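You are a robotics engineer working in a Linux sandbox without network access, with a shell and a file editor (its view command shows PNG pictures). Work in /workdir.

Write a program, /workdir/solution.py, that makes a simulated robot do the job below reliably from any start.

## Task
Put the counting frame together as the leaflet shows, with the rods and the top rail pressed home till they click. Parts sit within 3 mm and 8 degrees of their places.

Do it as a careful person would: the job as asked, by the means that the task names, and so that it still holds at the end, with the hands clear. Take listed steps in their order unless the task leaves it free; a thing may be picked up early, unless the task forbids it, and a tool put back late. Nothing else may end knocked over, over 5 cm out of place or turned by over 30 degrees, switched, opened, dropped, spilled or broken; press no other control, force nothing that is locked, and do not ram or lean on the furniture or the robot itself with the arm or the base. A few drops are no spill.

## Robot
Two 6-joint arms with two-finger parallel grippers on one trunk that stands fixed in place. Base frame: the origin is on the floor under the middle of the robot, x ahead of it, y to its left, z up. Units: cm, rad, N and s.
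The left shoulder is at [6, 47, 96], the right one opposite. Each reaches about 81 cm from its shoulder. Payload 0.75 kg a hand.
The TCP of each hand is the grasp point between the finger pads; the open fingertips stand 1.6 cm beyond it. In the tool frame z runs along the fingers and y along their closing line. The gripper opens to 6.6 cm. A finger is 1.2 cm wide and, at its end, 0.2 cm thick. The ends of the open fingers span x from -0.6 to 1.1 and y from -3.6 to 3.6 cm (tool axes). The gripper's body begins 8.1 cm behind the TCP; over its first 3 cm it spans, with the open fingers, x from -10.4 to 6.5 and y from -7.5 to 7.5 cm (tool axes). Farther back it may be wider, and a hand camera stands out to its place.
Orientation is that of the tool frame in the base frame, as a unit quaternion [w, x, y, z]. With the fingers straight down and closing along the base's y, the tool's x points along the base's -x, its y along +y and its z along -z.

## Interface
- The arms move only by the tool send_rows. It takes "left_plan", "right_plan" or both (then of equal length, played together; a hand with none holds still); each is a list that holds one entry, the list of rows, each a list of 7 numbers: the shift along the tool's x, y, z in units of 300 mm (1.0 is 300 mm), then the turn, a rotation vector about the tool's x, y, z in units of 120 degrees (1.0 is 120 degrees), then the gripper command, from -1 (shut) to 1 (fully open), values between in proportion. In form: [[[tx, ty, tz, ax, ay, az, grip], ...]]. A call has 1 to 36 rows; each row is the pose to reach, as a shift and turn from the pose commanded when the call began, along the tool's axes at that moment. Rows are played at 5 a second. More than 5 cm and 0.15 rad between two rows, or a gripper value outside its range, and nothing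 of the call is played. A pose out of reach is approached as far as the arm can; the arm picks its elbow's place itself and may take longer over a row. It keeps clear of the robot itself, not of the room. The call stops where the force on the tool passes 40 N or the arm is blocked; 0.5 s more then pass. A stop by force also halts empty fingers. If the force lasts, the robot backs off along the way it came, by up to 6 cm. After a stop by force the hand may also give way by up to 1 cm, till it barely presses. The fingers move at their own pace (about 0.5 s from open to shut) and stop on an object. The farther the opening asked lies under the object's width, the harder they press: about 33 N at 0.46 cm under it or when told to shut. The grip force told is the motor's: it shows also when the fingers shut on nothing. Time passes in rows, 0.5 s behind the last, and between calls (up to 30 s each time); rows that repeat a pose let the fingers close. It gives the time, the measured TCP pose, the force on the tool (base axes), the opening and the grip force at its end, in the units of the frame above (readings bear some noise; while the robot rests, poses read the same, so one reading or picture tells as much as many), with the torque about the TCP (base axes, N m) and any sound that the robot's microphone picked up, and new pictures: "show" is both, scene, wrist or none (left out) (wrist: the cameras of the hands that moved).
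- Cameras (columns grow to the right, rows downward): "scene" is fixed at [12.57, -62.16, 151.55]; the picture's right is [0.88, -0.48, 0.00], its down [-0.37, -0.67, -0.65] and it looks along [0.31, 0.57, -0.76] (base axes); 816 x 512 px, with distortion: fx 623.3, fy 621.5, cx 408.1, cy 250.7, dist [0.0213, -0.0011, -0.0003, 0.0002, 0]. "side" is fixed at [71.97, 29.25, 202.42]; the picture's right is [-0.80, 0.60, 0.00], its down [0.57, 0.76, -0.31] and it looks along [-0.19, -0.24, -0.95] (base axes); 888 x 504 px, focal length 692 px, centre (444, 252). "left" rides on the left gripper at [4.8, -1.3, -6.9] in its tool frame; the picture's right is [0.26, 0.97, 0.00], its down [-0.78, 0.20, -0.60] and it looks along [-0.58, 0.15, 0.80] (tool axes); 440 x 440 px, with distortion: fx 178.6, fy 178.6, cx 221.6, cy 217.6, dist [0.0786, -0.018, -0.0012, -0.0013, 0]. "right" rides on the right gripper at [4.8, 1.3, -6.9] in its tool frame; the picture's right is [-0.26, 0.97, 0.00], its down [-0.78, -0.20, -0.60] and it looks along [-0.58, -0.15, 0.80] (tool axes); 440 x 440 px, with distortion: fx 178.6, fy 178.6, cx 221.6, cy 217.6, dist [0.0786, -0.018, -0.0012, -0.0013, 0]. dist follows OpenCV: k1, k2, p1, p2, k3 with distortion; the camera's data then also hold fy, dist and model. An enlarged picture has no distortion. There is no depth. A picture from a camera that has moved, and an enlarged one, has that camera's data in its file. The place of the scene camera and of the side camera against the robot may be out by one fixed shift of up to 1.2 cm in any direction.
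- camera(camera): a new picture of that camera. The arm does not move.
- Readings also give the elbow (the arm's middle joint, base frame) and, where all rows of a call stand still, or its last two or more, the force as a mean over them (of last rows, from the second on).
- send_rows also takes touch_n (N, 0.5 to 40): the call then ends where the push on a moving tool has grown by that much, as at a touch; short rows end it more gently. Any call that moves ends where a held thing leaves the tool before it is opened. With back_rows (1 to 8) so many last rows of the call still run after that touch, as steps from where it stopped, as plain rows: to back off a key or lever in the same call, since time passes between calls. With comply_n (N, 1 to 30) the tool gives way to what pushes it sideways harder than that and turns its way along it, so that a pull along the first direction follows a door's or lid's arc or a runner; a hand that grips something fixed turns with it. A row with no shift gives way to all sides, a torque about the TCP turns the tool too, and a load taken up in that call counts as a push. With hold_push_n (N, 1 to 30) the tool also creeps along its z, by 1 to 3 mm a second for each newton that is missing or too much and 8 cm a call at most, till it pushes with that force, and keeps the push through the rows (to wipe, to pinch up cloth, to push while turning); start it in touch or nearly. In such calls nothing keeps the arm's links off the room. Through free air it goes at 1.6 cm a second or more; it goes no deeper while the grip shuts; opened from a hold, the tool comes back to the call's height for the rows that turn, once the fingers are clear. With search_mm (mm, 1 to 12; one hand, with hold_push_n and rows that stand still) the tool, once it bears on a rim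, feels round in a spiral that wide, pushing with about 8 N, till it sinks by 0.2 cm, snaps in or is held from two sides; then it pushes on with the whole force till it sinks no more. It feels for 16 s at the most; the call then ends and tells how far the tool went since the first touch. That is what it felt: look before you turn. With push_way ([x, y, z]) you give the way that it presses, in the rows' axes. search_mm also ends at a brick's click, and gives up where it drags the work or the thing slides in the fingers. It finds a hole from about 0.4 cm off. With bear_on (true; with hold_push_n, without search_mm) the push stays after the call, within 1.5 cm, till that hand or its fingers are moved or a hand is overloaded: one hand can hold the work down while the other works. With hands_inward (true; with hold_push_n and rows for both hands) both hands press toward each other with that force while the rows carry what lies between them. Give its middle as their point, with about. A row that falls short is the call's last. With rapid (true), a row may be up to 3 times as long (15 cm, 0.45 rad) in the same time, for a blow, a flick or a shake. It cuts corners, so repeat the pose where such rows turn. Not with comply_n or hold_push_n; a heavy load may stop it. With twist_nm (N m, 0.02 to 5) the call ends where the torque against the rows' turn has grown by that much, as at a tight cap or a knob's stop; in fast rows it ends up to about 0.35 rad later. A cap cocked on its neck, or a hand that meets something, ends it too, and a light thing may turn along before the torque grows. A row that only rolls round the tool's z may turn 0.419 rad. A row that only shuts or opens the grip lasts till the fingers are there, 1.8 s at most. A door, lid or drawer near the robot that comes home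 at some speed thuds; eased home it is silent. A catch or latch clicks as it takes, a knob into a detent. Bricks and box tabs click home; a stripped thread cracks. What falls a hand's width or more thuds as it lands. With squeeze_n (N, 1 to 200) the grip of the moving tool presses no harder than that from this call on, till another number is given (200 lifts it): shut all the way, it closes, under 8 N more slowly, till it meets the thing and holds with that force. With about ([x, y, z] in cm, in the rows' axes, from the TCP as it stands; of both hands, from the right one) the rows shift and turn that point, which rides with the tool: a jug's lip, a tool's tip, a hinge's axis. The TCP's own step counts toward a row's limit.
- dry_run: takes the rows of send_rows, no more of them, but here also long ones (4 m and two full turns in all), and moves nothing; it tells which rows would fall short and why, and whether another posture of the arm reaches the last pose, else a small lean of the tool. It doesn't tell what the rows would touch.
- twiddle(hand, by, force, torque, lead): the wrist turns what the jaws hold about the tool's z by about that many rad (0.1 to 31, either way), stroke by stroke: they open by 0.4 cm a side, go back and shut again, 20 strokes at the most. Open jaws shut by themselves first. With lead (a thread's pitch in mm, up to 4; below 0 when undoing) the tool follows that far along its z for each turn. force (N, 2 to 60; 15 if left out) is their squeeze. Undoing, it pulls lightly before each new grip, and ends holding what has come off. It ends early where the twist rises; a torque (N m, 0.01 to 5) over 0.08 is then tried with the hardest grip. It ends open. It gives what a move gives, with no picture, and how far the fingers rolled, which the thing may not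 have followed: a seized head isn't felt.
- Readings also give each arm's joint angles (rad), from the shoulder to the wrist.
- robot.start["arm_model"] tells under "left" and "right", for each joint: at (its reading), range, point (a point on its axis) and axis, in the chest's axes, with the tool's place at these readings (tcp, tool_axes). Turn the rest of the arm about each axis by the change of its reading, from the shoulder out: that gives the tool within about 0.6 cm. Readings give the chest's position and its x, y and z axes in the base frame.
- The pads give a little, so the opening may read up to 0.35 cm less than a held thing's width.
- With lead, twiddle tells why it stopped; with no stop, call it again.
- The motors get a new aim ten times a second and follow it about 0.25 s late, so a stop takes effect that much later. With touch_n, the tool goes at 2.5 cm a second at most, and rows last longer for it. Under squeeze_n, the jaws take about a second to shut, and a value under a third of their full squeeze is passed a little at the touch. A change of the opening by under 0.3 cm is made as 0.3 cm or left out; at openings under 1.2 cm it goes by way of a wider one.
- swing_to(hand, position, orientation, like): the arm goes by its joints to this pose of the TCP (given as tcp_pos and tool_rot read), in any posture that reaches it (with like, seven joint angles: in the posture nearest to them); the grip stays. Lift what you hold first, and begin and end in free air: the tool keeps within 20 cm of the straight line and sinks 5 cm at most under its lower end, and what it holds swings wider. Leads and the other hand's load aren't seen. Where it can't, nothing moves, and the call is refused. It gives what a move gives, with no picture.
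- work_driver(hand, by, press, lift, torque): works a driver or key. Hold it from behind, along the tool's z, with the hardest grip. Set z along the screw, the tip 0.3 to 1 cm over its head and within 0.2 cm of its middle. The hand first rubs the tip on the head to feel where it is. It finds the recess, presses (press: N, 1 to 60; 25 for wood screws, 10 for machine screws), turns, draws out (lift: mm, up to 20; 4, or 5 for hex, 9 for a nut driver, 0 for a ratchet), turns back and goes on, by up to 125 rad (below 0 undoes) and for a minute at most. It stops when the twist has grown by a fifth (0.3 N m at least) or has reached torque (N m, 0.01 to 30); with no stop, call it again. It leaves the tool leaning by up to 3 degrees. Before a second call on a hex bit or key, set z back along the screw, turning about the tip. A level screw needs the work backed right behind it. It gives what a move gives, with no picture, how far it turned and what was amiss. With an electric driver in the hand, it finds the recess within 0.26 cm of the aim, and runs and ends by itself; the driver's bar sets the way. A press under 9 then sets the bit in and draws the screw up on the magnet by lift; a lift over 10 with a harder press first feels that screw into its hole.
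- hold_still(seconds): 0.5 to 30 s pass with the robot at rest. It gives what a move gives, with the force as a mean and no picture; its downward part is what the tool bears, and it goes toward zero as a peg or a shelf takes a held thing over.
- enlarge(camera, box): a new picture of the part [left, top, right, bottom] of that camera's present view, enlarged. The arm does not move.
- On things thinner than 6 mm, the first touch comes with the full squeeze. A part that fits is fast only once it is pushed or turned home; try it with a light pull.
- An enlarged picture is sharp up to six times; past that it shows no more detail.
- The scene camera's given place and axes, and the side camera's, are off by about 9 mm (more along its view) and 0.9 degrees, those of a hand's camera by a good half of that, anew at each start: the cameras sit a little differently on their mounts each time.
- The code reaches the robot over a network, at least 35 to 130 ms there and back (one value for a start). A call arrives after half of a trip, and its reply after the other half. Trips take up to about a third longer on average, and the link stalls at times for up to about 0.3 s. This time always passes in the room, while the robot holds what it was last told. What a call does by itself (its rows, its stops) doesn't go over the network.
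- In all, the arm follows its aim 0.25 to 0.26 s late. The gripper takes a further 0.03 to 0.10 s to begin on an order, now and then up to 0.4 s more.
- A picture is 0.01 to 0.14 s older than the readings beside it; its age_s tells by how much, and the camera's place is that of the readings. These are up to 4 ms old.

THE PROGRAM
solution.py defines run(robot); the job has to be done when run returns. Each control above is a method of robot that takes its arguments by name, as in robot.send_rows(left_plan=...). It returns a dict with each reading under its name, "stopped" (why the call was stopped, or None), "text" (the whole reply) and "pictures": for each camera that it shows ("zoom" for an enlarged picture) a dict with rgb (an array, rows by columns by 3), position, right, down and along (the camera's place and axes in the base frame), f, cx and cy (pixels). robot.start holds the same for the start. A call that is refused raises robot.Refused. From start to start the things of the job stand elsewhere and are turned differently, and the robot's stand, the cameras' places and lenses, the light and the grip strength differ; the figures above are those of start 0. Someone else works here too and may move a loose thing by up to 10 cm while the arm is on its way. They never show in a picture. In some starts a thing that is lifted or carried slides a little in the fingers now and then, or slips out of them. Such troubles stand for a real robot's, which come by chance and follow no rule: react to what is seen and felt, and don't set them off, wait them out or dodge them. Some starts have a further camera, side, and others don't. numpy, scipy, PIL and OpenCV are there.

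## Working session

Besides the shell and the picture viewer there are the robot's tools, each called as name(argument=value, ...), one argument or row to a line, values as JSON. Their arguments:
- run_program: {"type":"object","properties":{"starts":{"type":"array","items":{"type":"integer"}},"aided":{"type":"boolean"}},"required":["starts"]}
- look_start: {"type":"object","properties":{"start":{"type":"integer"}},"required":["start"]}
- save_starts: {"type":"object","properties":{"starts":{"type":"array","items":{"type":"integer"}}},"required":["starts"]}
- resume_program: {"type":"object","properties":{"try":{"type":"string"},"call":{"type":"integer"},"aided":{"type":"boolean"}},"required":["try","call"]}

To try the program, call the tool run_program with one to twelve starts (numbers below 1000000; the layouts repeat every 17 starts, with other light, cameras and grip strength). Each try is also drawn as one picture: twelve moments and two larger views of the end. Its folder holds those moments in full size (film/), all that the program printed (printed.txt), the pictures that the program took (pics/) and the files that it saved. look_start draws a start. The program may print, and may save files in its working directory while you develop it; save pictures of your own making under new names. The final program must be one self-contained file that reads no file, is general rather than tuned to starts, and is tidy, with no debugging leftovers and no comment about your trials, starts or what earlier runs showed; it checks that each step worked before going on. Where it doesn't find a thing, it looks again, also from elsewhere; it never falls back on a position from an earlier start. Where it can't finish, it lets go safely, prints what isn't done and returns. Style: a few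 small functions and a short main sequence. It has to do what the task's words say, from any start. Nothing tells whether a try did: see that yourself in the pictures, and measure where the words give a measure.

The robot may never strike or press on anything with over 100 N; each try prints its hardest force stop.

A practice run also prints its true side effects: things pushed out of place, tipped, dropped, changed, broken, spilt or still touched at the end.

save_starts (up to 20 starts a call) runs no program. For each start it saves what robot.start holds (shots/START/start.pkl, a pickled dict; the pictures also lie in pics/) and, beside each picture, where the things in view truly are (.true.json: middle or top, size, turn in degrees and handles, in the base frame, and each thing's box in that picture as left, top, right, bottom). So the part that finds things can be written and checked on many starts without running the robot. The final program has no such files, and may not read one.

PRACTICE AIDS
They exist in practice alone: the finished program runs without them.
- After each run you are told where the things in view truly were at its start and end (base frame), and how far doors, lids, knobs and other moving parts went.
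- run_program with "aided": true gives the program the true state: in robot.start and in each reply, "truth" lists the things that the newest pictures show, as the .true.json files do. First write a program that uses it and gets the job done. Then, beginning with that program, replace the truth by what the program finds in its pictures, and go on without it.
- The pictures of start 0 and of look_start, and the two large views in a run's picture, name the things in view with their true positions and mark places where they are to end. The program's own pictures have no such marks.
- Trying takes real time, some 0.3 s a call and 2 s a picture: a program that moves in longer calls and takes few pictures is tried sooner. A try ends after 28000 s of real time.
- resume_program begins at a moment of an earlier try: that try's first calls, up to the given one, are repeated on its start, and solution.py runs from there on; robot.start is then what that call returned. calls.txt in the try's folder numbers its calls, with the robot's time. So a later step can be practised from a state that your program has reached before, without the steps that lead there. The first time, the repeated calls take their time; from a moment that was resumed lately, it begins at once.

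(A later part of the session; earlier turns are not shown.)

```bash
cd /workdir/my; cat p1_geo.py p2_vision.py
```

```text
"""Assembles the counting frame: three rods, four layers of beads, the beam, three red beads and the top rail.

The hand cameras find the parts by fitting their edges; the same fit calibrates the arms. Lengths are in cm.
"""
from functools import lru_cache
from itertools import combinations, product

import cv2
import numpy as np
from scipy.optimize import least_squares
from scipy.spatial import ConvexHull
from scipy.spatial.transform import Rotation

UP = np.array([0.0, 0.0, 1.0])


class Missed(Exception):
    """A step went wrong; it may be tried again."""


# ---------------------------------------------------------------- geometry

def pose(place=(0, 0, 0), turn=(0, 0, 0)):
    """A 4x4 pose from a place and a rotation vector or matrix."""
    out = np.eye(4)
    out[:3, :3] = cv2.Rodrigues(np.array(turn, float))[0] if np.ndim(turn) == 1 else turn
    out[:3, 3] = place
    return out


def twist(frame):
    """The shift and the rotation vector of a pose."""
    return np.concatenate([frame[:3, 3], cv2.Rodrigues(np.ascontiguousarray(frame[:3, :3]))[0].ravel()])


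def apply(frame, points):
    return np.asarray(points, float) @ frame[:3, :3].T + frame[:3, 3]


def levelled(frame):
    return pose(frame[:3, 3], UP * np.arctan2(frame[1, 0], frame[0, 0]))


def unit(v):
    return v / (norm(v, axis=-1, keepdims=True) + 1e-12)


inverse, norm = np.linalg.inv, np.linalg.norm


class Solid:
    """A convex body: its face planes, and points along its edges with the two faces that meet there."""

    def __init__(self, corners, spacing=0.4):
        self.corners = np.array(corners, float)
        hull = ConvexHull(self.corners)
        self.planes = np.unique(hull.equations.round(5), axis=0)
        self.middle = (self.corners.min(0) + self.corners.max(0)) / 2
        self.radius = norm(self.corners - self.middle, axis=1).max()
        rows = []
        for i, k in np.ndindex(hull.neighbors.shape):
            one, other = hull.equations[[i, hull.neighbors[i, k]], :3]
            if hull.neighbors[i, k] > i and one @ other < 0.9999:
                a, b = self.corners[np.delete(hull.simplices[i], k)]
                count = max(1, round(norm(b - a) / spacing))
                rows += [[a + (b - a) * (s + 0.5) / count, unit(b - a), one, other] for s in range(count)]
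        self.edges = np.array(rows)

    def distance(self, points):
        return (points @ self.planes[:, :3].T + self.planes[:, 3]).max(-1)

    def hides(self, eye, points, margin):
        """Which of the points the body, grown by the margin, hides from the eye."""
        height = self.planes[:, :3] @ eye + self.planes[:, 3] - margin
        rate = (points - eye) @ self.planes[:, :3].T
        cut = -height / np.where(abs(rate) < 1e-9, 1e-9, rate)
        enter = np.where(rate <= -1e-9, cut, 0).max(1)
        leave = np.where(rate > -1e-9, cut, 1).min(1)
        return np.maximum(enter, 0) < np.minimum(leave, 1)


def box(x, y, z, spacing=0.4):
    return Solid(list(product(x, y, z)), spacing)


def ring(count):
    angles = np.arange(count) * 2 * np.pi / count
    return np.c_[np.cos(angles), np.sin(angles), np.zeros(count)]


def lathe(profile, x=0.0, sides=16):
    """A body of revolution about an upright axis, from (radius, height) pairs."""
    return Solid(np.concatenate([ring(sides) * radius + [x, 0, z] for radius, z in profile]))


def rim(x, z, radius, facing=1):
    """Edge points round a hole in a level face."""
    out = ring(14)
    return np.stack([[x, 0, z] + radius * out, np.cross(UP, out), -out, facing * UP + 0 * out], 1)


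class Thing:
    """Convex bodies and holes of one colour, with a pose, and perhaps a base on which it rides and its seat there."""

    def __init__(self, name, colour, solids, holes=(), frame=np.eye(4)):
        self.name, self.colour, self.solids, self.pose = name, colour, list(solids), frame
        self.base, self.seat = None, None
        self.holes = np.concatenate([np.zeros((0, 4, 3)), *holes])
        self.edges = np.concatenate([solid.edges for solid in self.solids])

    @property
    def place(self):
        return self.pose[:3, 3]

    @property
    def points(self):
        return apply(self.pose, self.edges[:, 0])

    def distance(self, points):
        """How near the nearest of the points comes; 3 stands for anything farther."""
        points = apply(inverse(self.pose), points)
        near = [(solid, points[norm(points - solid.middle, axis=1) < solid.radius + 3]) for solid in self.solids]
        return min(solid.distance(close).min(initial=3.0) for solid, close in near)

    def outline(self, eye, fine):
        """The edge points that face the eye: place, tangent, way out, and whether the colour changes there."""
        front = np.einsum("nij,nj->ni", self.edges[:, 2:], eye - self.edges[:, 0]) > 0
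        border = front[:, 0] != front[:, 1]
        shown = border | front.all(1) & ((self.edges[:, 2] * self.edges[:, 3]).sum(1) < (0.87 if fine else 0.6))
        edges = self.edges[shown]
        holes = self.holes[(self.holes[:, 3] * unit(eye - self.holes[:, 0])).sum(1) > 0.25]
        return (np.r_[edges[:, 0], holes[:, 0]], np.r_[edges[:, 1], holes[:, 1]],
                np.r_[unit(edges[:, 2] + edges[:, 3]), holes[:, 2]], np.r_[border[shown], [True] * len(holes)] > 0)

    def hides(self, eye, points, margin):
        back = inverse(self.pose)
        eye, points = apply(back, eye), apply(back, points)
        rays = unit(points - eye)
        hidden = np.zeros(len(points), bool)
        for solid in self.solids:
            way = solid.middle - eye
            near = way @ way - (rays @ way) ** 2 < (solid.radius + 0.5) ** 2
            if near.any():
                hidden[near] |= solid.hides(eye, points[near], margin)
        return hidden


def move(group, frame):
    """Gives the first of some things a new pose; the others ride along."""
    motion = frame @ inverse(group[0].pose)
    for thing in group:
        thing.pose = motion @ thing.pose


# ---------------------------------------------------------------- the parts

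PITCH, SPAN, ROD, BEAD = 4.2, 7.8, 16.0, 1.9
SOCKET, BASE, SHOULDER, CROWN, PIN = 1.0, 2.4, 11.55, 16.2, 17.3
BEADS, BARS = {"yellow": 11, "green": 1, "red": 3}, ("beam", "rail")


def peg(radius, tip, low, high, x=0.0):
    return lathe([(tip, low), (radius, low + 0.42), (radius, high - 0.42), (tip, high)], x)


# Colour, bodies and holes. Beads are centred on their middle, the rest on their underside.
SHAPES = {
    "stand": ("brown", [box((-10, 10), (-4.2, 4.2), (0.15, BASE))]
              + [box((x - 0.88, x + 0.88), (-1.28, 1.28), (2, SHOULDER)) for x in (-SPAN, SPAN)]
              + [peg(0.495, 0.22, 10.8, PIN, x) for x in (-SPAN, SPAN)], [rim(k * PITCH, BASE, 0.4) for k in (-1, 0, 1)]),
    "holder": ("wood", [box((-6, 6), (-2.4, 2.4), (0.15, 3.07))], []),
    "beam": ("white", [box((-8.7, 8.7), (-1.3, 1.3), (0, 1.2))],
             [rim(x, z, radius, up) for z, up in ((0, -1), (1.2, 1))
              for x, radius in ((-SPAN, 0.51), (-PITCH, 0.43), (0, 0.43), (PITCH, 0.43), (SPAN, 0.51))]),
    "rail": ("brown", [box((-8.7, 8.7), (-1.3, 1.3), (0, 1.9))], []),
    "rod": ("wood", [peg(0.405, 0.18, 0, ROD)], []),
    "bead": (None, [lathe([(0.957, -0.95), (1.82, -0.406), (1.82, 0.406), (0.957, 0.95)], sides=28)],
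             [rim(0, up * 0.86, 0.44, up) for up in (-1, 1)])}


def part(name, frame, colour=None):
    return Thing(name, colour or SHAPES[name][0], *SHAPES[name][1:], frame)


# ---------------------------------------------------------------- seeing

# Bounds of log(red / green), log(green / blue) and log brightness, against the table's grey.
COLOURS = {"yellow": ((0.12, 0.40, -0.8), (0.70, 3.0, 1.0)), "red": ((0.55, -0.2, -1.6), (3.0, 0.9, 0.6)),
           "green": ((-3.0, 0.05, -1.6), (-0.22, 0.9, 0.5)), "wood": ((0.06, 0.24, -0.9), (0.50, 1.1, 1.0)),
           "brown": ((0.11, -0.05, -3.0), (0.85, 0.48, 0.1)), "white": ((-0.08, -0.06, 0.22), (0.08, 0.2, 1.5)),
           "black": ((-0.15, -0.15, -4.0), (0.15, 0.15, -0.6))}


def likeness(rgb, colour, shade=0.0):
    """How well pixels match a colour, from 0 to 1, even where they are so much darker."""
    log = np.log(rgb + 0.03)
    traits = np.stack([log[..., 0] - log[..., 1], log[..., 1] - log[..., 2], log[..., :2].mean(-1)], -1)
    low, high = COLOURS[colour]
    return np.clip(0.5 + np.minimum(traits - low + UP * shade, high - traits) / (0.08, 0.12, 0.2), 0, 1).prod(-1)


def camera_pose(picture):
    axes = np.c_[picture["right"], picture["down"], picture["along"]]
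    return pose(picture["position"], Rotation.from_matrix(axes).as_matrix())


class View:
    """A picture of a hand's camera, with the arm's posture."""

    def __init__(self, picture, arm, enlarged=False):
        self.enlarged = enlarged
        self.arm, self.q = arm, arm.joints(camera_pose(picture) @ inverse(arm.mount), arm.q)
        self.rgb = cv2.GaussianBlur(picture["rgb"].astype(np.float32), (0, 0), 0.7)
        self.focal = np.array([picture["f"], picture.get("fy", picture["f"])])
        self.centre = np.array([picture["cx"], picture["cy"]]) - 0.5
        self.dist = np.array(picture.get("dist", np.zeros(5)))
        solids = hand_solids(round(arm.width, 1))
        self.tips, self.fingers = Thing("tips", "black", solids[:2]), Thing("fingers", "black", solids[2:4])
        self.update()

    def update(self):
        self.tool = self.tips.pose = self.fingers.pose = self.arm.tool(self.q)
        self.pose = self.tool @ self.arm.mount @ pose(self.arm.errors[6:9], self.arm.errors[9:])
        self.eye, self.back = self.pose[:3, 3], inverse(self.pose)

    def pixels(self, points):
        local = apply(self.back, points)
        flat = np.clip(local[..., :2] / np.maximum(local[..., 2:], 1e-3), -1.5, 1.5)
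        k1, k2, p1, p2, k3 = self.dist
        r2 = (flat * flat).sum(-1, keepdims=True)
        grow = 1 + r2 * (k1 + r2 * (k2 + r2 * k3)) + 2 * flat @ [[p2], [p1]]
        return (flat * grow + r2 * [p2, p1]) * self.focal + self.centre

    def shows(self, points, others=(), own=None):
        """Which points lie in the picture, clear of the fingers and of other things."""
        pixels = self.pixels(points)
        seen = ((pixels > 3) & (pixels < np.array(self.rgb.shape[1::-1]) - 4)).all(-1)
        for other in (self.tips, self.fingers, *others):
            if other is not own and seen.any():
                seen[seen] = ~other.hides(self.eye, points[seen], 0.1)
        return seen

    def colours(self, pixels):
        return cv2.remap(self.rgb, pixels.astype(np.float32), None, cv2.INTER_CUBIC,
                         borderMode=cv2.BORDER_REPLICATE).clip(0) / self.arm.white


class Trace:
    """A thing's outline in a view, and the picture's edges on short lines across it."""

    def __init__(self, view, thing, reach, others):
        self.view, self.thing = view, thing
        points, tangents, outs, border = thing.outline(apply(inverse(thing.pose), view.eye), view.enlarged)
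        world = apply(thing.pose, points)
        seen = view.shows(world, others, thing)
        if len(thing.solids) > 1 and seen.any():
            seen[seen] = ~thing.hides(view.eye, world[seen] + 0.05 * unit(view.eye - world[seen]), -0.005)
        self.points, self.count = points[seen], seen.sum()
        if not self.count:
            return
        self.pixels = self.project(self.points)
        along = self.project(self.points + 0.05 * tangents[seen]) - self.pixels
        self.weights, along = norm(along, axis=1) / norm(along, axis=1).mean(), unit(along)
        across = along[:, ::-1] * [1, -1]
        outward = self.project(self.points + 0.05 * outs[seen]) - self.pixels
        self.across = across * np.sign((across * outward).sum(1))[:, None]
        steps = np.arange(-reach - 2, reach + 2.1, 0.5)
        lines = self.pixels[:, None] + self.across[:, None] * steps[:, None]
        rgb = sum(view.colours(lines + side * along[:, None]) for side in (-1, 0, 1)) / 3
        slope = norm(rgb[:, 4:-2] - rgb[:, 2:-4], axis=2)
        before, here, after = slope[:, :-2], slope[:, 1:-1], slope[:, 2:]
        contrast = here / (0.3 + rgb[:, 4:-4].mean(2))
        inner = likeness(rgb[:, :-8], thing.colour, 1.5 * (thing is view.arm.held))
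        outer = likeness(rgb[:, 8:], thing.colour)
        fitting = np.where(border[seen, None], (0.1 + 0.9 * inner) * (1 - 0.7 * outer), 0.1 + 0.4 * inner * outer)
        fitting = 0.7 + 0.3 * fitting if view.enlarged else fitting
        self.scores = ((here > before) & (here >= after)) * fitting * contrast ** 2 / (contrast ** 2 + 0.01)
        self.offsets = steps[4:-4] + np.clip(0.25 * (after - before) / (2 * here - before - after + 1e-9), -0.3, 0.3)

    def project(self, points):
        return self.view.pixels(apply(self.thing.pose, points))

    def moved(self):
        return ((self.project(self.points) - self.pixels) * self.across).sum(1)

    def matches(self):
        """How well each outline point lies on an edge, from 0 to 1."""
        return np.where(abs(self.offsets - self.moved()[:, None]) < 1.2, self.scores, 0).max(1)


def fit(pairs, arrange, count, others=(), reaches=(10, 5, 2.5, 2)):
    """Finds the unknowns, in units of their spread, with which arrange lays the things' outlines on the edges."""
    unknowns, traces = np.zeros(count), []
    for reach in reaches:
        arrange(unknowns)
        traces = [Trace(view, thing, reach, others) for view, thing in pairs]
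        traces = [trace for trace in traces if trace.count]
        if not traces:
            break
        slopes = []
        for nudge in np.eye(count) * 1e-3:
            arrange(unknowns + nudge)
            slopes.append(np.concatenate([trace.moved() for trace in traces]) * 1e3)
        slopes, step = np.array(slopes), np.zeros(count)
        offsets, scores, weights = (np.concatenate([getattr(t, key) for t in traces]) for key in ("offsets", "scores", "weights"))
        for blur in np.geomspace(reach * 0.6, reach * 0.25, 10):
            votes = scores * np.exp(-0.5 * ((offsets - (step @ slopes)[:, None]) / blur) ** 2)
            weighted = slopes * weights / (votes.sum(1) + 0.15) / max(1.0, blur) ** 2
            step = np.linalg.solve((weighted * votes.sum(1)) @ slopes.T + np.eye(count),
                                   weighted @ (votes * offsets).sum(1) - unknowns)
        unknowns += step
    arrange(unknowns)
    return traces


def locate(group, views, shift, turn, others=(), reaches=(10, 5, 2.5, 2), pivot=None, ample=1.0):
    """Fits things as one body, free by so many cm and rad about a pivot's axes.

    Gives the share of the first one's outline that lies on edges; an edge counts fully from the ample score on.
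    """
    guesses, pivot = [thing.pose for thing in group], group[0].pose if pivot is None else pivot
    spread = np.concatenate([np.broadcast_to(shift, 3), np.broadcast_to(turn, 3)])

    def arrange(unknowns):
        motion = pivot @ pose(*np.split(unknowns * spread, 2)) @ inverse(pivot)
        for thing, guess in zip(group, guesses):
            thing.pose = motion @ guess

    traces = fit(list(product(views, group)), arrange, 6, others, reaches)
    locate.traces = traces  # dev
    own = [trace for trace in traces if trace.thing is group[0]]
    return sum(np.minimum(trace.matches() / ample, 1) @ trace.weights for trace in own) / (8 + sum(trace.count for trace in own))


def search(thing, view, starts, *freedom):
    """Fits a thing from one first guess after another till it matches well enough; gives the best match."""
    best = -1.0, thing.pose
    for tried, thing.pose in enumerate(starts):
        best = max(best, (locate([thing], [view], *freedom), thing.pose), key=lambda pair: pair[0])
        if best[0] > 0.8 - 0.02 * min(tried, 10):
            break
    match, thing.pose = best
    locate([thing], [view], 0, 0, freedom[2], (2,))  # dev
    return match
```

```bash
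cd /workdir/my; cat p3_arm.py p4_motion.py p5_find.py
```

```text
# ---------------------------------------------------------------- the arms

# Sections through a finger from its tip back: z, then (x, x, y) of its inner and of its outer face.
FINGER = [(1.6, (-0.18, 0.83, 0.03), (-0.18, 0.83, 0.2)), (-1.9, (-1.46, 2.0, 0.39), (-0.9, 1.38, 2.11)),
          (-5.5, (-2.8, 2.9, 0.75), (-2.0, 2.0, 2.9))]


@lru_cache(None)
def hand_solids(width):
    """The gripper in the tool's axes, opened to a width: the fingers' tips, their roots, then the rest."""
    fingers = [Solid([[x, side * (width / 2 + face[2]), z] for z, *faces in FINGER[k:k + 2] for face in faces for x in face[:2]])
               for k in (0, 1) for side in (-1, 1)]
    blocks = [((-2.4, 2.4), (-width / 2 - 2.7, width / 2 + 2.7), (-7.3, -5.5)), ((-1.8, 1.8), (-7.6, 7.6), (-9.8, -7.3)),
              ((-3.9, 3.1), (-3, 3), (-23, -7.3)), ((-11.4, -3), (-2.4, 2.4), (-13.6, -9.4)), ((3, 6.4), (-2.2, 2.2), (-9, -7.2))]
    return fingers + [box(*block, spacing=0.8) for block in blocks]


JOINTS = [0, 1, 3, 4, 5, 6]


class Kinematics:
    """An arm's chain of joints, with the errors of its six readings and of its camera's mount."""

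    def __init__(self, start, side):
        model, chest = start["arm_model"][side], pose(start["chest position"], np.array(start["chest axes"]).T)
        self.side, self.errors, self.white = side, np.zeros(12), np.full(3, 140.0)
        self.zero, self.limits = np.array(model["at"])[JOINTS], np.array(model["range"])[JOINTS]
        self.pivots = apply(chest, model["point"])[JOINTS]
        self.axes = unit(np.array(model["axis"]) @ chest[:3, :3].T)[JOINTS]
        self.tip = chest @ pose(model["tcp"], Rotation.from_matrix(np.array(model["tool_axes"]).T).as_matrix())
        self.held = None
        self.read(start)
        self.mount = inverse(self.chain(self.q)[0]) @ camera_pose(start["pictures"][side])

    def read(self, reply):
        turn = Rotation.from_quat(np.roll(reply[self.side + "_tool_rot"], -1)).as_matrix()
        self.q = self.joints(pose(reply[self.side + "_tcp_pos"], turn), np.array(reply[self.side + "_joint angles"])[JOINTS])
        self.width, self.force = reply[self.side + "_grip_width"], np.array(reply[self.side + "_wrist_force"])

    def chain(self, q):
        """The tool's pose, and the joints' places and axes, at these angles."""
        frame, pivots, axes = np.eye(4), [], []
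        for pivot, axis, angle in zip(self.pivots, self.axes, q - self.zero):
            pivots.append(frame[:3, :3] @ pivot + frame[:3, 3])
            axes.append(frame[:3, :3] @ axis)
            turn = pose(turn=axis * angle)
            turn[:3, 3] = pivot - turn[:3, :3] @ pivot
            frame = frame @ turn
        return frame @ self.tip, np.array(pivots), np.array(axes)

    def joints(self, target, q):
        """The angles near q that give a pose, or None."""
        for _ in range(40):
            tool, pivots, axes = self.chain(q)
            miss = np.r_[target[:3, 3] - tool[:3, 3], Rotation.from_matrix(target[:3, :3] @ tool[:3, :3].T).as_rotvec() * 20]
            if norm(miss) < 2e-3:
                return q
            slopes = np.c_[np.cross(axes, tool[:3, 3] - pivots), axes * 20]
            step = np.linalg.solve(slopes @ slopes.T + 1e-3 * np.eye(6), slopes @ miss)
            q = q + step * min(1, 0.4 / abs(step).max())
        return None

    def tool(self, q=None):
        """Where the tool truly is at these readings."""
        return self.chain((self.q if q is None else q) + self.errors[:6])[0]


REACH = 59.9
STIFFNESS = np.array([400, 250, 400, 40, 110, 40]) * 100.0


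class Arm(Kinematics):
    """Moves an arm so that the tool truly follows a path, in spite of its joints' friction."""

    def __init__(self, robot, side):
        super().__init__(robot.start, side)
        self.robot, self.aim, self.goal, self.heading, self.trim = robot, self.q, self.q, np.ones(6), 0.0
        self.opening, self.in_hand, self.clicks, self.adrift = 6.6, np.eye(4), 0, True

    def lag(self, q, heading):
        """How far the joints trail their command when they move one way or the other."""
        reach = norm((self.chain(q)[1][4] - self.pivots[1])[:2])
        return np.where(heading > 0, [0.003, -0.003, 0.001, 0.004, 0.003, 0.003],
                        [-0.003, -0.012 - 0.0007 * reach, -0.016, -0.004, -0.005, -0.003])

    def solve(self, target, q=None):
        """The readings near q at which the tool truly has this pose, or None."""
        angles = self.joints(target, (self.q if q is None else q) + self.errors[:6])
        return None if angles is None else angles - self.errors[:6]

    def posture(self, target):
        """The readings for a pose with the elbow up and the wrist bent the usual way, or None."""
        if self.stretch(target) > REACH or (q := self.solve(target, self.zero)) is None:
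            return None
        if np.sin(q[4]) < 0:
            q = self.solve(target, q * [1, 1, 1, 1, -1, 1] + [0, 0, 0, np.pi, 0, np.pi])
        return None if q is None else (q + np.pi) % (2 * np.pi) - np.pi

    def stretch(self, target):
        """How far the wrist is from the shoulder."""
        return norm(apply(target, [0, 0, -20]) - self.pivots[1])

    def leeway(self, q):
        """How far the joints are from their limits."""
        return (np.ptp(self.limits, axis=1) / 2 - abs(q - self.limits.mean(1))).min()

    def allows(self, q):
        return q is not None and self.leeway(q) > 0.04

    def fix_aim(self):
        """Commands the present pose outright, since rows only count from the last command."""
        frame = self.chain(self.q + self.lag(self.q, -np.ones(6)) * [0, 1, 1, 0, 0, 0])[0]
        reply = self.robot.swing_to(hand=self.side, position=frame[:3, 3].tolist(), like=np.insert(self.q, 2, 0).tolist(),
                                    orientation=np.roll(Rotation.from_matrix(frame[:3, :3]).as_quat(), 1).tolist())
        self.heading, self.adrift = -np.ones(6), False
        self.arrive(reply, self.joints(frame, self.q), self.q)

    def row_count(self, one, other):
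        """How many rows it takes from some angles to others."""
        step = twist(inverse(self.chain(one)[0]) @ self.chain(other)[0])
        return max(norm(step[:3]) / 4.4, norm(step[3:]) / 0.135, abs(other - one).max() / 0.25)

    def swing(self, goal):
        """Moves all joints evenly to these angles."""
        if self.adrift:
            self.fix_aim()
        way, self.trim = np.linspace(self.goal, goal, 11), 0.0
        self.follow(np.linspace(self.goal, goal, int(12 * max(map(self.row_count, way, way[1:]))) + 2)[1:])

    def arrive(self, reply, aim, goal):
        """Takes in a move's reply."""
        self.read(reply)
        self.aim, self.goal = aim, goal
        self.clicks += "snap" in reply.get("heard", "")
        if reply["stopped"]:
            self.aim, self.goal, self.trim, self.adrift = self.q, self.q, 0.0, True
            raise Missed("the %s arm stopped: %s" % (self.side, reply["stopped"]))

    def follow(self, goals):
        """Leads the joints through these angles; where one turns back, its slack is taken up first."""
        aims = [self.aim]
        for last, goal in zip([self.goal, *goals], goals):
            turning = (goal - last) * self.heading < -3e-4
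            self.heading = np.where(turning, -self.heading, self.heading)
            lag = self.lag(goal, self.heading) + self.trim
            for aim in [last + lag] * int(turning[1:3].any()) + [goal + lag]:
                aims += list(np.linspace(aims[-1], aim, int(self.row_count(aims[-1], aim)) + 2)[1:])
        for k in range(1, len(aims), 36):
            self.send(aims[k:k + 36], goals[-1])

    def send(self, aims, goal):
        back = inverse(self.chain(self.aim)[0])
        steps = np.array([twist(back @ self.chain(aim)[0]) for aim in aims])
        rows = np.c_[steps[:, :3] / 30, steps[:, 3:] / np.radians(120), np.full(len(steps), self.opening / 3.3 - 1)]
        self.arrive(self.robot.send_rows(**{self.side + "_plan": [rows.tolist()]}), aims[-1], goal)

    def line(self, target, step):
        """The joints' angles along a straight line to a pose."""
        start, goals = self.tool(self.goal), [self.goal]
        change = twist(inverse(start) @ target)
        for share in np.linspace(0, 1, int(max(norm(change[:3]) / step, norm(change[3:]) / 0.06)) + 2)[1:]:
            goals.append(self.solve(start @ pose(*np.split(change * share, 2)), goals[-1]))
            if goals[-1] is None:
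                raise Missed("a move is out of the %s arm's reach" % self.side)
        return goals[1:]

    def slide(self, target, step=1.5):
        self.follow(self.line(target, step))

    def grip(self, opening):
        if opening != self.opening:
            self.opening = opening
            self.follow([self.goal] * 2)

    def come_down(self, target, point, within, way=UP):
        """Comes down on a pose, the same way each time, till a point that rides with the tool is truly in place."""
        for _ in range(5):
            goals = self.line(pose(way) @ target, 1.5)
            goal = self.line(target, 50)[-1]
            start = goals[-1] - 0.008 * np.sign(goal - goals[-1])
            self.follow([*goals, start, start, *np.linspace(start, goal, 5)[1:]])
            miss = apply(self.tool(), point) - apply(target, point)
            note("come_down", miss)  # dev
            if norm(miss[:2]) < within and abs(miss[2]) < 0.15:
                break
            self.trim = self.trim + 0.7 * (goal - self.q)

    def give(self, point):
        """How far the joints give per newton when the tool bears down on a point that rides with it."""
        tool, pivots, axes = self.chain(self.goal)
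        return np.cross(axes, apply(tool, point) - pivots) @ -UP / STIFFNESS

    def look(self):
        return View(self.robot.camera(camera=self.side)["pictures"][self.side], self)

    def look_closely(self, view, points):
        """An enlarged view of the part of a view in which these points lie."""
        pixels, size = view.pixels(points), view.rgb.shape[0]
        half = np.clip(np.ptp(pixels, axis=0).max() / 2 + 12, 40, size / 2)
        middle = np.clip((pixels.min(0) + pixels.max(0)) / 2, half, size - half)
        part = np.r_[middle - half, middle + half].astype(int).tolist()
        return View(self.robot.enlarge(camera=self.side, box=part)["pictures"]["zoom"], self, True)


def facing(place, azimuth, pitch, roll=0.0):
    """A tool pose: the fingers point down and, by the pitch, towards the azimuth; the camera is under them."""
    turn = Rotation.from_euler("ZYZ", [azimuth, 180 - pitch, roll], degrees=True)
    return pose(place, turn.as_matrix())


def withdrawn(tool, up, back):
    """A tool pose, raised and drawn back against the way that the fingers point."""
    return pose(UP * up - back * unit(tool[:3, 2] * [1, 1, 0])) @ tool


SURVEY = {"right": [((27, -32, 102), 10, -12, 0), ((37, -40, 104), -10, 18, 25), ((35, -16, 102), 25, 3, -30),
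                    ((38, -8, 101), 10, 35, 0), ((28, -10, 101), 65, -8, 20), ((40, -18, 100), 70, 28, -15),
                    ((36, -28, 99), -25, 35, -10)],
          "left": [((27, 20, 102), -10, -12, 0), ((37, 26, 104), 10, 18, -25), ((34, 12, 102), -25, 3, 30),
                   ((38, 2, 101), -10, 35, 0), ((27, 7, 101), -65, -5, -20), ((40, 12, 100), -70, 28, 15),
                   ((36, 18, 99), 25, 35, 10)]}
PARK = {"right": ((22, -42, 107), 0, 0), "left": ((22, 42, 107), 0, 0)}


# ---------------------------------------------------------------- finding things

CELL = 1 / 3
GRID = np.stack(np.meshgrid(np.arange(12, 82, CELL), np.arange(-68, 42, CELL), indexing="ij"), -1)


def overhead(view, height):
    """The picture as seen from above on a level plane, and where it shows that plane well."""
    points = np.dstack([GRID, np.full(GRID.shape[:2], height)])
    seen = unit(view.eye - points)[..., 2] > 0.45
    seen[seen] = view.shows(points[seen])
    return view.colours(view.pixels(points)), seen


def table_grey(views, height):
    """The colour in which a camera shows the table."""
    samples = np.concatenate([rgb[seen] for rgb, seen in (overhead(view, height) for view in views)])
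    samples = samples[(np.ptp(samples, axis=1) < 0.17 * samples.max(1)) & (samples.min(1) > 0.4)]
    return np.median(samples, 0) * views[0].arm.white


def smooth(image, inside):
    return cv2.filter2D(image.astype(np.float32), -1, inside / inside.sum(), borderType=cv2.BORDER_CONSTANT)


def peaks(score, least, apart):
    """The cells of the local maxima of a score, best first."""
    cells = np.argwhere((score > least) & (score >= cv2.dilate(score, np.ones((apart, apart)))))
    return sorted(map(tuple, cells), key=lambda cell: -score[cell])


def spot_beads(view, table):
    """The beads that lie on the table in a view."""
    rgb, seen = overhead(view, table + 1.1)
    radius = norm(np.mgrid[-10:11, -10:11] * CELL, axis=0)
    found = []
    for colour in BEADS:
        like = likeness(rgb, colour) * seen
        score = smooth(like, (radius > 0.5) & (radius < 1.6)) - smooth(like, (radius > 2.5) & (radius < 3.2))
        for cell in peaks(score, 0.4, 9):
            bead = part("bead", pose([*GRID[cell], table + BEAD / 2]), colour)
            match = locate([bead], [view], (0.5, 0.5, 0.2), 0, reaches=(4, 2, 2))
            if match > 0.22 and all(norm(bead.place - other.place) > 2 for other in found):
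                found.append(bead)
    return found


def pair_up(places, colours, owners, gate):
    """Pairs of sightings in two views that are the same bead: those that agree on the shift between the views."""
    pairs = []
    for one, other in combinations(np.unique(owners), 2):
        near = np.array([(i, j) for i in np.flatnonzero(owners == one) for j in np.flatnonzero(owners == other)
                         if colours[i] == colours[j] and norm(places[i] - places[j]) < gate], int).reshape(-1, 2)
        shifts = places[near[:, 0]] - places[near[:, 1]]
        agree = norm(shifts[:, None] - shifts, axis=2) < 1.3
        if len(near) > 2 and agree.sum(1).max() > 2:
            pairs += list(near[agree[agree.sum(1).argmax()]])
    return np.array(pairs)


ERROR_SPREAD = np.array([0.01, 0.01, 0.01, 0.035, 0.035, 0.035, 0.4, 0.4, 0.4, 0.008, 0.008, 0.008])


def set_errors(views, errors):
    """Gives the two arms these errors, in units of their spread."""
    for view in views:
        view.arm.errors = errors[:12] * ERROR_SPREAD if view.arm.side == "left" else errors[12:24] * ERROR_SPREAD
        view.update()


def calibrate_on_beads(views, table):
    """Sets the arms' errors so that all views agree on where the beads lie; gives the table's height."""
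    sightings = [(k, bead) for k, view in enumerate(views) for bead in spot_beads(view, table)]
    owners, colours = np.array([k for k, _ in sightings]), [bead.colour for _, bead in sightings]
    rays = np.array([apply(views[k].back, bead.place) for k, bead in sightings])

    def places(unknowns):
        set_errors(views, unknowns)
        frames = np.array([view.pose for view in views])[owners]
        eyes, ways = frames[:, :3, 3], np.einsum("nij,nj->ni", frames[:, :3, :3], rays)
        return eyes + ways * (table + 2 * unknowns[24] + BEAD / 2 - eyes[:, 2:]) / ways[:, 2:]

    def misses(unknowns, pairs):
        return np.r_[np.diff(places(unknowns)[pairs], axis=1).ravel() / 0.3, unknowns * 0.3]

    unknowns = np.zeros(25)
    for gate in (8, 3, 1):
        pairs = pair_up(places(unknowns), colours, owners, gate)
        unknowns = least_squares(misses, unknowns, args=(pairs,), loss="cauchy" if gate < 8 else "soft_l1", max_nfev=25).x
    places(unknowns)
    return table + 2 * unknowns[24]


def find_beads(views, table):
    """The beads on which the views agree, the surest first."""
    sightings = [bead for view in views for bead in spot_beads(view, table)]
    groups = [[other for other in sightings if other.colour == bead.colour and norm(other.place - bead.place) < 0.8]
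              for bead in sightings]
    found = []
    for group in sorted(groups, key=len, reverse=True):
        bead = part("bead", pose([*np.mean([b.place[:2] for b in group], 0), table + BEAD / 2]), group[0].colour)
        if len(group) >= min(2, len(views)) and all(norm(bead.place - other.place) > 3 for other in found):
            found.append(bead)
    return found


def likely_places(name, views, table):
    """Poses for a block in which its top has the right colour and its surroundings don't, the likeliest first."""
    colour, solids, _ = SHAPES[name]
    length, width, height = solids[0].corners.max(0)
    layers = [overhead(view, table + height) for view in views]
    like = sum(likeness(rgb, colour) * seen for rgb, seen in layers) / (sum(seen for _, seen in layers) + 0.1)
    size = int((norm([length, width]) + 2) / CELL)
    x, y = np.mgrid[-size:size + 1, -size:size + 1] * CELL
    angles, scores = np.radians(np.arange(0, 180, 4)), []
    for angle in angles:
        out = np.maximum(abs(x * np.cos(angle) + y * np.sin(angle)) - length, abs(y * np.cos(angle) - x * np.sin(angle)) - width)
        scores.append(smooth(like, out < 0) - smooth(like, (out > 0.3) & (out < 1.6)))
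    scores = np.array(scores)
    return [pose([*GRID[cell], table], UP * angles[scores[:, cell[0], cell[1]].argmax()]) for cell in peaks(scores.max(0), 0.1, 13)]


def find_block(name, views, table, others, known):
    """The block of this kind whose edges fit the views best, with its match; it is sought first where it was known."""
    tries = [(0, None)]
    for frame in [levelled(thing.pose) for thing in known if thing.name == name] + likely_places(name, views, table)[:16]:
        block = part(name, pose([*frame[:2, 3], table], frame[:3, :3]))
        if max(match for match, _ in tries) < 0.35 and all(thing.distance(block.points) > -0.5 for thing in others):
            tries.append((locate([block], views, (1, 1, 0), (0, 0, 0.06), others, (12, 12, 6, 3, 2)), block))
            note("   try", name, frame[:2, 3], tries[-1][0], block.place)  # dev
    return max(tries, key=lambda pair: pair[0])


def refine(views, things, table):
    """Fits the arms' errors, the table's height and the things that stand on it together; gives that height."""
    arms = {view.arm.side: view.arm for view in views}
    errors = np.concatenate([arms[side].errors / ERROR_SPREAD for side in ("left", "right")])
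    guesses = [thing.pose for thing in things]

    def arrange(unknowns):
        set_errors(views, errors + unknowns[:24])
        for thing, guess, (x, y, turn) in zip(things, guesses, unknowns[25:].reshape(-1, 3)):
            thing.pose = guess @ pose([x, y, unknowns[24]], UP * 0.03 * turn * (thing.name != "bead"))

    pairs = [(view, thing) for view in views for thing in (view.tips, *things)]
    fit(pairs, arrange, 25 + 3 * len(things), things, (6, 3, 2))
    return table + things[0].place[2] - guesses[0][2, 3]


def grey_round(beads, views):
    """The colour in which a camera shows the table round the beads."""
    points = np.concatenate([bead.place + ring(12) * 3.2 - UP * 0.8 for bead in beads])
    samples = np.concatenate([view.colours(view.pixels(points)[None])[0, view.shows(points)] for view in views])
    return np.median(samples[np.ptp(samples, axis=1) < 0.2 * samples.max(1)], 0) * views[0].arm.white


def bare_table(views, table):
    """The cells in which some view shows plain table."""
    bare = np.zeros(GRID.shape[:2], bool)
    for view in views:
        rgb, seen = overhead(view, table + 0.15)
        red, green, blue = cv2.split(np.log(cv2.GaussianBlur(rgb, (0, 0), 0.8) + 0.03))
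        rough = cv2.morphologyEx(green, cv2.MORPH_GRADIENT, np.ones((3, 3)))
        bare |= seen & (abs(red - green) < 0.033) & (abs(green - blue) < 0.05) & (green > -0.9) & (rough < 0.15)
    return bare


def depth_in(cells):
    return cv2.distanceTransform(cells.astype(np.uint8), cv2.DIST_L2, 5) * CELL


def footprints(things):
    cells = np.zeros(GRID.shape[:2], np.uint8)
    for thing in things:
        corners = np.round((thing.points[:, :2] - GRID[0, 0]) / CELL).astype(np.int32)
        cv2.fillConvexPoly(cells, cv2.convexHull(corners[:, ::-1].copy()), 1)
    return cells > 0


def largest(cells):
    _, labels, stats, _ = cv2.connectedComponentsWithStats(cells.astype(np.uint8))
    return labels == 1 + stats[1:, cv2.CC_STAT_AREA].argmax()


class Scenery:
    """Whatever else hides the table, taken to be tall unless it is small."""

    def __init__(self, views, table, things):
        bare = (depth_in(bare_table(views, table)) > 0.4) & (GRID[..., 0] > min(thing.place[0] for thing in things))
        free = largest(depth_in(~bare & (depth_in(~footprints(things)) > 1.5)) < 1.1)
        top = cv2.convexHull(np.argwhere(free & bare)[:, ::-1].astype(np.int32))
        top = cv2.fillConvexPoly(np.zeros(bare.shape, np.uint8), top, 1)
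        self.room = depth_in(free & (top > 0)) - 1
        blocked = (depth_in(np.maximum.accumulate(top)) > 2.5) & ~free
        _, labels, stats, _ = cv2.connectedComponentsWithStats(blocked.astype(np.uint8))
        tall = blocked & (stats[labels, cv2.CC_STAT_AREA] * CELL ** 2 > 30)
        self.layers = [(depth_in(~blocked), np.full(bare.shape, table + 2.5)), (depth_in(~tall), table + 14.5 + 1.2 * depth_in(tall))]

    def distance(self, points):
        cells = tuple(np.clip(np.round((points[:, :2] - GRID[0, 0]) / CELL).astype(int), 0, np.array(self.room.shape) - 1).T)
        return min(np.maximum(beside[cells] - 0.6, points[:, 2] - top[cells]).min() for beside, top in self.layers)
```

```bash
cd /workdir/my; cat p6_bench.py p7_plan.py
```

```text
# ---------------------------------------------------------------- the bench

FOREARM = [box((-2.6, 2.6), (-3, 3), (-20, 0), 1.5)]
TRUNK = box((-30, 18.4), (-62, 62), (76.8, 83.4), 50)
STOPS = [(0, 0), (6, 0), (1, 8), (13, 0), (8, 8), (20, 3), (16, 14)]


class Bench:
    """What stands on the table, and moves that keep clear of it."""

    def __init__(self, robot):
        self.arms = [Arm(robot, side) for side in ("right", "left")]
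        self.table, self.things, self.scenery, self.active, self.rounds = 73.0, [], None, self.arms[0], 0

    @property
    def stand(self):
        return self.things[0]

    @property
    def clicks(self):
        return sum(arm.clicks for arm in self.arms)

    def loose(self, name, colour=None):
        return [thing for thing in self.things if thing.name == name and thing.seat is None and colour in (None, thing.colour)]

    def group(self, base):
        return [base] + [thing for thing in self.things if thing.base is base]

    def clearance(self, arm, q, width, load=None, ignore=None):
        """How far the hand, the forearm and a load (a thing and its pose in the tool's axes) keep from all else."""
        tool, pivots, axes = arm.chain(q + arm.errors[:6])
        ahead = unit(pivots[4] - pivots[3])
        movers = [Thing("hand", None, hand_solids(round(width, 1)), frame=tool),
                  Thing("forearm", None, FOREARM, frame=pose(pivots[4], np.c_[np.cross(axes[4], ahead), axes[4], ahead]))]
        if load:
            movers.append(Thing("load", None, load[0].solids, frame=tool @ load[1]))
        points = np.concatenate([mover.points for mover in movers])
        least = min(3.0, points[:, 2].min() - self.table + 0.9, TRUNK.distance(points).min(),
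                    self.scenery.distance(points) if self.scenery else 3.0)
        for thing in self.things:
            if thing is not ignore and thing is not arm.held and (gap := thing.distance(points)) < 3:
                least = min(least, gap, *(mover.distance(thing.points) for mover in movers))
        return least

    def swing_room(self, arm, start, end):
        """The least clearance along a swing, with credit near its ends, where the hand is meant to be close."""
        load = arm.held and (arm.held, arm.in_hand)
        first, last = (q + arm.lag(q, end - start) * share for q, share in ((start, 0), (end, 1)))
        count = int(abs(end - start) @ [50, 50, 35, 8, 20, 8] / 3) + 2
        least = 3.0
        for share in np.linspace(0, 1, count)[1:]:
            aim = first + (last - first) * share
            q = np.clip(start, aim - arm.lag(aim, np.ones(6)), aim - arm.lag(aim, -np.ones(6)))
            least = min(least, self.clearance(arm, q, arm.width, load) + max(0, 1 - min(share, 1 - share) * count / 3))
            if least < 0:
                break
        return least

    def travel(self, arm, goal):
        """Swings an arm to these angles by the shortest clear way; the other arm waits aside."""
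        if not arm.allows(goal):
            raise Missed("a pose is out of the %s arm's reach" % arm.side)
        if self.active is not arm:
            self.park()
        self.active = arm
        stops = [[arm.solve(tool, q) for tool in (withdrawn(arm.tool(q), *stop) for stop in STOPS) if arm.stretch(tool) < REACH]
                 for q in (arm.q, goal)]
        stops = [[q for q in options if arm.allows(q)] for options in stops]
        room = lru_cache(None)(lambda one, other: self.swing_room(arm, np.array(one), np.array(other)))
        best = 0.3, None
        for i, j in sorted(product(range(len(stops[0])), range(len(stops[1]))), key=lambda pair: sum(pair) + 2 * all(pair)):
            route = [arm.q, *[stops[0][i]] * (i > 0), *[stops[1][j]] * (j > 0), goal]
            least = min(room(tuple(one), tuple(other)) for one, other in zip(route, route[1:]))
            if least > best[0]:
                best = least, route
            if least > 1.6:
                break
        if best[1] is None:
            raise Missed("the %s arm has no clear way" % arm.side)
        for q in best[1][1:]:
            arm.swing(q)

    def park(self):
        self.travel(self.active, self.active.posture(facing(*PARK[self.active.side])))

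    def look_round(self):
        """Views of the table through both hands' cameras, from somewhat other places each time."""
        views, change = [], (0, 1, -1)[self.rounds % 3]
        self.rounds += 1
        for arm in sorted(self.arms, key=lambda arm: arm is self.active):
            for place, azimuth, pitch, roll in SURVEY[arm.side]:
                goal = arm.posture(facing(place + np.array([-abs(change), 2 * change, abs(change)]), azimuth, pitch + 4 * change, roll))
                if arm.allows(goal) and self.clearance(arm, goal, 6.6) > 2:
                    self.travel(arm, goal)
                    if not arm.held:
                        arm.grip(6.6)
                    views.append(arm.look())
        return views

    def find_parts(self, views, least=0.25):
        """Finds the stand, on which what is built rides along, and the loose things on the table."""
        known = self.things
        match, stand = find_block("stand", views, self.table, [], known)
        note("FOUND stand", match)  # dev
        if match < least:
            raise Missed("the stand can't be found")
        kept = [thing for thing in self.things if thing.seat is not None or thing is self.active.held]
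        self.things = [stand, *kept]
        for thing in kept:
            if thing.seat is not None:
                thing.base, thing.pose = stand, stand.pose @ thing.seat
        for name in ("holder", "beam", "rail"):
            if all(thing.name != name for thing in kept):
                match, block = find_block(name, views, self.table, self.things, known)
                note("FOUND", name, match, block and block.place)  # dev
                self.things += [block] * int(match > least)
        beads = [(locate([bead], views, (0.3, 0.3, 0), 0, self.things, (3, 2)), bead) for bead in find_beads(views, self.table)
                 if all(thing.distance(bead.points) > -0.4 for thing in self.things)]
        note("FOUND beads", *["%s%.2f" % (b.colour[0], m) for m, b in beads])  # dev
        for colour, count in BEADS.items():
            found = [bead for match, bead in sorted(beads, key=lambda pair: -pair[0]) if bead.colour == colour and match > 0.25]
            self.things += found[:count - sum(thing.colour == colour for thing in kept)]

    def find_rods(self, views):
        for holder, k in product(self.loose("holder"), (-1, 0, 1)):
            mouth = holder.pose @ pose([k * 4.25, 0, 2])
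            rod = part("rod", mouth @ pose(UP * (14.63 - ROD)))
            match = locate([rod], views, (0.1, 0.1, 0.1), (0.04, 0.04, 0), self.things, (6, 3, 2), mouth)
            note("FOUND rod", match)  # dev
            if match > 0.15:
                rod.base = holder
                self.things.append(rod)

    def calibrate(self, views):
        """Finds the arms' errors, the table's height and its colour in each camera."""
        own = {arm: [view for view in views if view.arm is arm] for arm in self.arms}
        for arm in self.arms:
            arm.white = table_grey(own[arm], self.table)
        self.table = calibrate_on_beads(views, self.table)
        beads = find_beads(views, self.table)
        for arm in self.arms:
            arm.white = grey_round(beads, own[arm])
        for least in (0.15, 0.25):
            self.find_parts(views, least)
            self.table = refine(views, self.things, self.table)

    def survey(self):
        """Looks round and finds everything anew."""
        views = self.look_round()
        (self.find_parts if self.scenery else self.calibrate)(views)
        self.find_rods(views)
        self.scenery = self.scenery or Scenery(views, self.table, self.things)


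# ---------------------------------------------------------------- choosing a grasp

def hold(point, finger, pitch):
    """The tool's pose in a part's axes that puts a point of the fingers on a point of the part."""
    return facing(point, 0, pitch) @ pose(-np.array(finger))


CORNER, PAD, RIDGE = (0.83, 0, 1.6), (0.3, 0, 0.6), (1.26, 0, 0.3)
BAR_HOLDS = [hold((-x, 0, 0.12), CORNER, pitch) for x, pitch in ((5.3, 42), (5.3, 35), (5.3, 50), (6.6, 45), (6.6, 52), (4, 25), (2, 10))]
HOLDS = {"bead": [hold((0.25, 0, 0.15 - BEAD / 2), CORNER, pitch) for pitch in (35, 40, 45, 30, 50, 54, 20, 8)],
         "rod": [hold((0, 0, height), PAD, pitch) for height, pitch in ((10.5, 40), (9.3, 45), (12, 35), (8.3, 50), (12.5, 30))],
         "beam": BAR_HOLDS, "rail": BAR_HOLDS}
# With these the hand leans aside, to draw a bar away from what stands beside it.
LEANING = [pose([0, 0, 0.12 + 2.3 * abs(lean)], [lean, 0, 0]) @ hold((-3, 0, 0), CORNER, pitch)
           for lean in (0.2, -0.2, 0.28, -0.28) for pitch in (20, 4)]
# Per part: how far from its middle and how high the shut fingers bear on it, with which point, at which pitches.
PRESSES = {"rod": (0, ROD, RIDGE, (70, 64)), "beam": (PITCH / 2, 1.2, CORNER, (45, 55, 35)), "rail": (0, 1.9, CORNER, (40, 50, 30))}
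WIDTH = {"bead": 3.6, "rod": 0.8, "beam": 2.6, "rail": 2.6}
GAPE, SLACK = 1.6, 0.6

# The ways to a part and to where it meets its hole or pegs, as (up, back) from the grasp.
TO_PART = {"bead": [(4, 1), (0, 0)], "rod": [(1, 4), (0, 0), (4.5, 0)], "beam": [(4, 0), (0, 0)], "rail": [(4, 0), (0, 0)]}
TO_PLACE = {"bead": [(2.65, 0), (-1.35, 0)], "rod": [(2.8, 0.6), (-1.2, 0), (-0.2, 3)],
            "beam": [(1.85, 0), (-5.65, 0), (-2.65, 0)], "rail": [(3.1, 0), (-0.9, 0)]}


def spun(frame, degrees):
    return frame @ pose(turn=UP * np.radians(degrees))


def ease(bench, arm, tool, way, width, thing):
    """How well an arm can follow a way to a tool pose: the clearance, less a little for awkward postures."""
    targets = [withdrawn(tool, *stop) for stop in way]
    if max(map(arm.stretch, targets)) > REACH:
        return -np.inf
    postures = [arm.posture(targets[0])]
    for target in targets[1:]:
        postures.append(arm.solve(target, postures[-1]) if arm.allows(postures[-1]) else None)
    if not all(map(arm.allows, postures)):
        return -np.inf
    bend, leeway, spare = min(q[4] for q in postures), min(map(arm.leeway, postures)), REACH - max(map(arm.stretch, targets))
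    room = min(1.0, *(bench.clearance(arm, q, width, ignore=thing) for q in postures))
    return room - np.maximum(0, [0.3 - bend, 0.14 - leeway, 3 - spare, 1.2 - spare]) @ [4, 8, 0.1, 0.7]


def best_spin(bench, arm, thing, frame, grasp, way, width):
    """The turn of a part's frame about its own axis, among those that look alike, that suits the arm best."""
    outward = unit((frame[:3, 3] - arm.pivots[1]) * [1, 1, 0])
    frames = [spun(frame, spin) for spin in range(0, 360, 180 if width and thing.name in BARS else 8)]
    best = -np.inf, None
    for cost, frame in sorted(((0.2 * (1 - frame[:3, 0] @ outward), frame) for frame in frames), key=lambda pair: pair[0]):
        if best[0] < 0.95 - cost:
            best = max(best, (ease(bench, arm, frame @ grasp, way, width, thing) - cost, frame), key=lambda pair: pair[0])
    return best


def plan(bench, things, place, way, more=()):
    """The room, and the part, arm, hold and frames at both ends, of the best way to take one of the things to a place."""
    name, best = things[0].name, (-np.inf, None)
    for (rank, grasp), arm in product(enumerate([*HOLDS[name], *more]), sorted(bench.arms, key=lambda arm: arm is not bench.active)):
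        cost = 0.03 * min(rank, 7 + rank / 8) + 0.05 * (arm is not bench.active)
        if best[0] > 0.7 - cost:
            continue
        there, end = best_spin(bench, arm, things[0], place, grasp, way, WIDTH[name] + SLACK)
        for thing in sorted(things, key=lambda thing: norm(thing.place - arm.pivots[1])):
            if max(best[0], -0.3) < min(there, 0.7) - cost:
                here, start = best_spin(bench, arm, thing, thing.pose, grasp, TO_PART[name], WIDTH[name] + GAPE)
                best = max(best, (min(here, there) - cost, (thing, arm, grasp, start, end)), key=lambda pair: pair[0])
    return best


def free_spots(bench, name, leaving=()):
    """Frames for a part on the bare table, with room all round, the nearest to the middle of the robot first."""
    room = np.minimum(bench.scenery.room + 1.5, depth_in(~footprints([t for t in bench.things if t.place[2] < bench.table + 3 and t not in leaving])))
    size = SHAPES[name][1][0].corners.max(0)
    room = cv2.erode(room, np.ones((1, 1 + 2 * int((size[0] - size[1]) / CELL))))
    cells = peaks(np.minimum(room, size[1] + 3.5) - 0.08 * norm(GRID - [40, -4], axis=2) + 10 * (room > size[1] + 1.5), 5, 13)
    return [pose([*GRID[cell], bench.table + (name == "bead") * BEAD / 2], UP * np.pi / 2) for cell in cells[:8]]


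def plan_relay(bench, things, place, least):
    """A way to put one of the things on a spot from where it can go on to its place with more than the least room."""
    name, best = things[0].name, (least, None)
    for spot in free_spots(bench, name, things if len(things) == 1 else ()):
        before, things[0].pose = things[0].pose, spot
        onward = plan(bench, things[:1], place, TO_PLACE[name])[0]
        things[0].pose = before
        if onward > best[0]:
            room, choice = plan(bench, things, spot, TO_PART[name], LEANING * (name in BARS))
            best = max(best, (min(room, onward), choice), key=lambda pair: pair[0])
        if best[0] > 0.5:
            break
    return best[1]


def plan_press(bench, thing):
    """The arm and the tool's pose with which the shut fingers bear on top of a part; a tilted bar's high end is chosen."""
    aside, height, finger, pitches = PRESSES[thing.name]
    tilt = (inverse(bench.stand.pose) @ thing.pose)[2, 0]
    top, options = levelled(thing.pose @ pose([np.copysign(6 if abs(tilt) > 0.03 else aside, tilt), 0, height])), []
    for (rank, pitch), arm in product(enumerate(pitches), bench.arms):
        grasp = hold((0, 0, 0), finger, pitch)
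        score, frame = best_spin(bench, arm, thing, top, grasp, [(3, 0), (0, 0)], 0)
        options.append((score - 0.1 * rank - 0.2 * (arm is not bench.active), arm, frame, grasp))
    score, arm, frame, grasp = max(options, key=lambda option: option[0])
    note("plan press", score, arm.side, frame[:2, 0])  # dev
    if score < -0.2:
        raise Missed("the %s's top is out of reach" % thing.name)
    return arm, inverse(thing.pose) @ frame @ grasp
```

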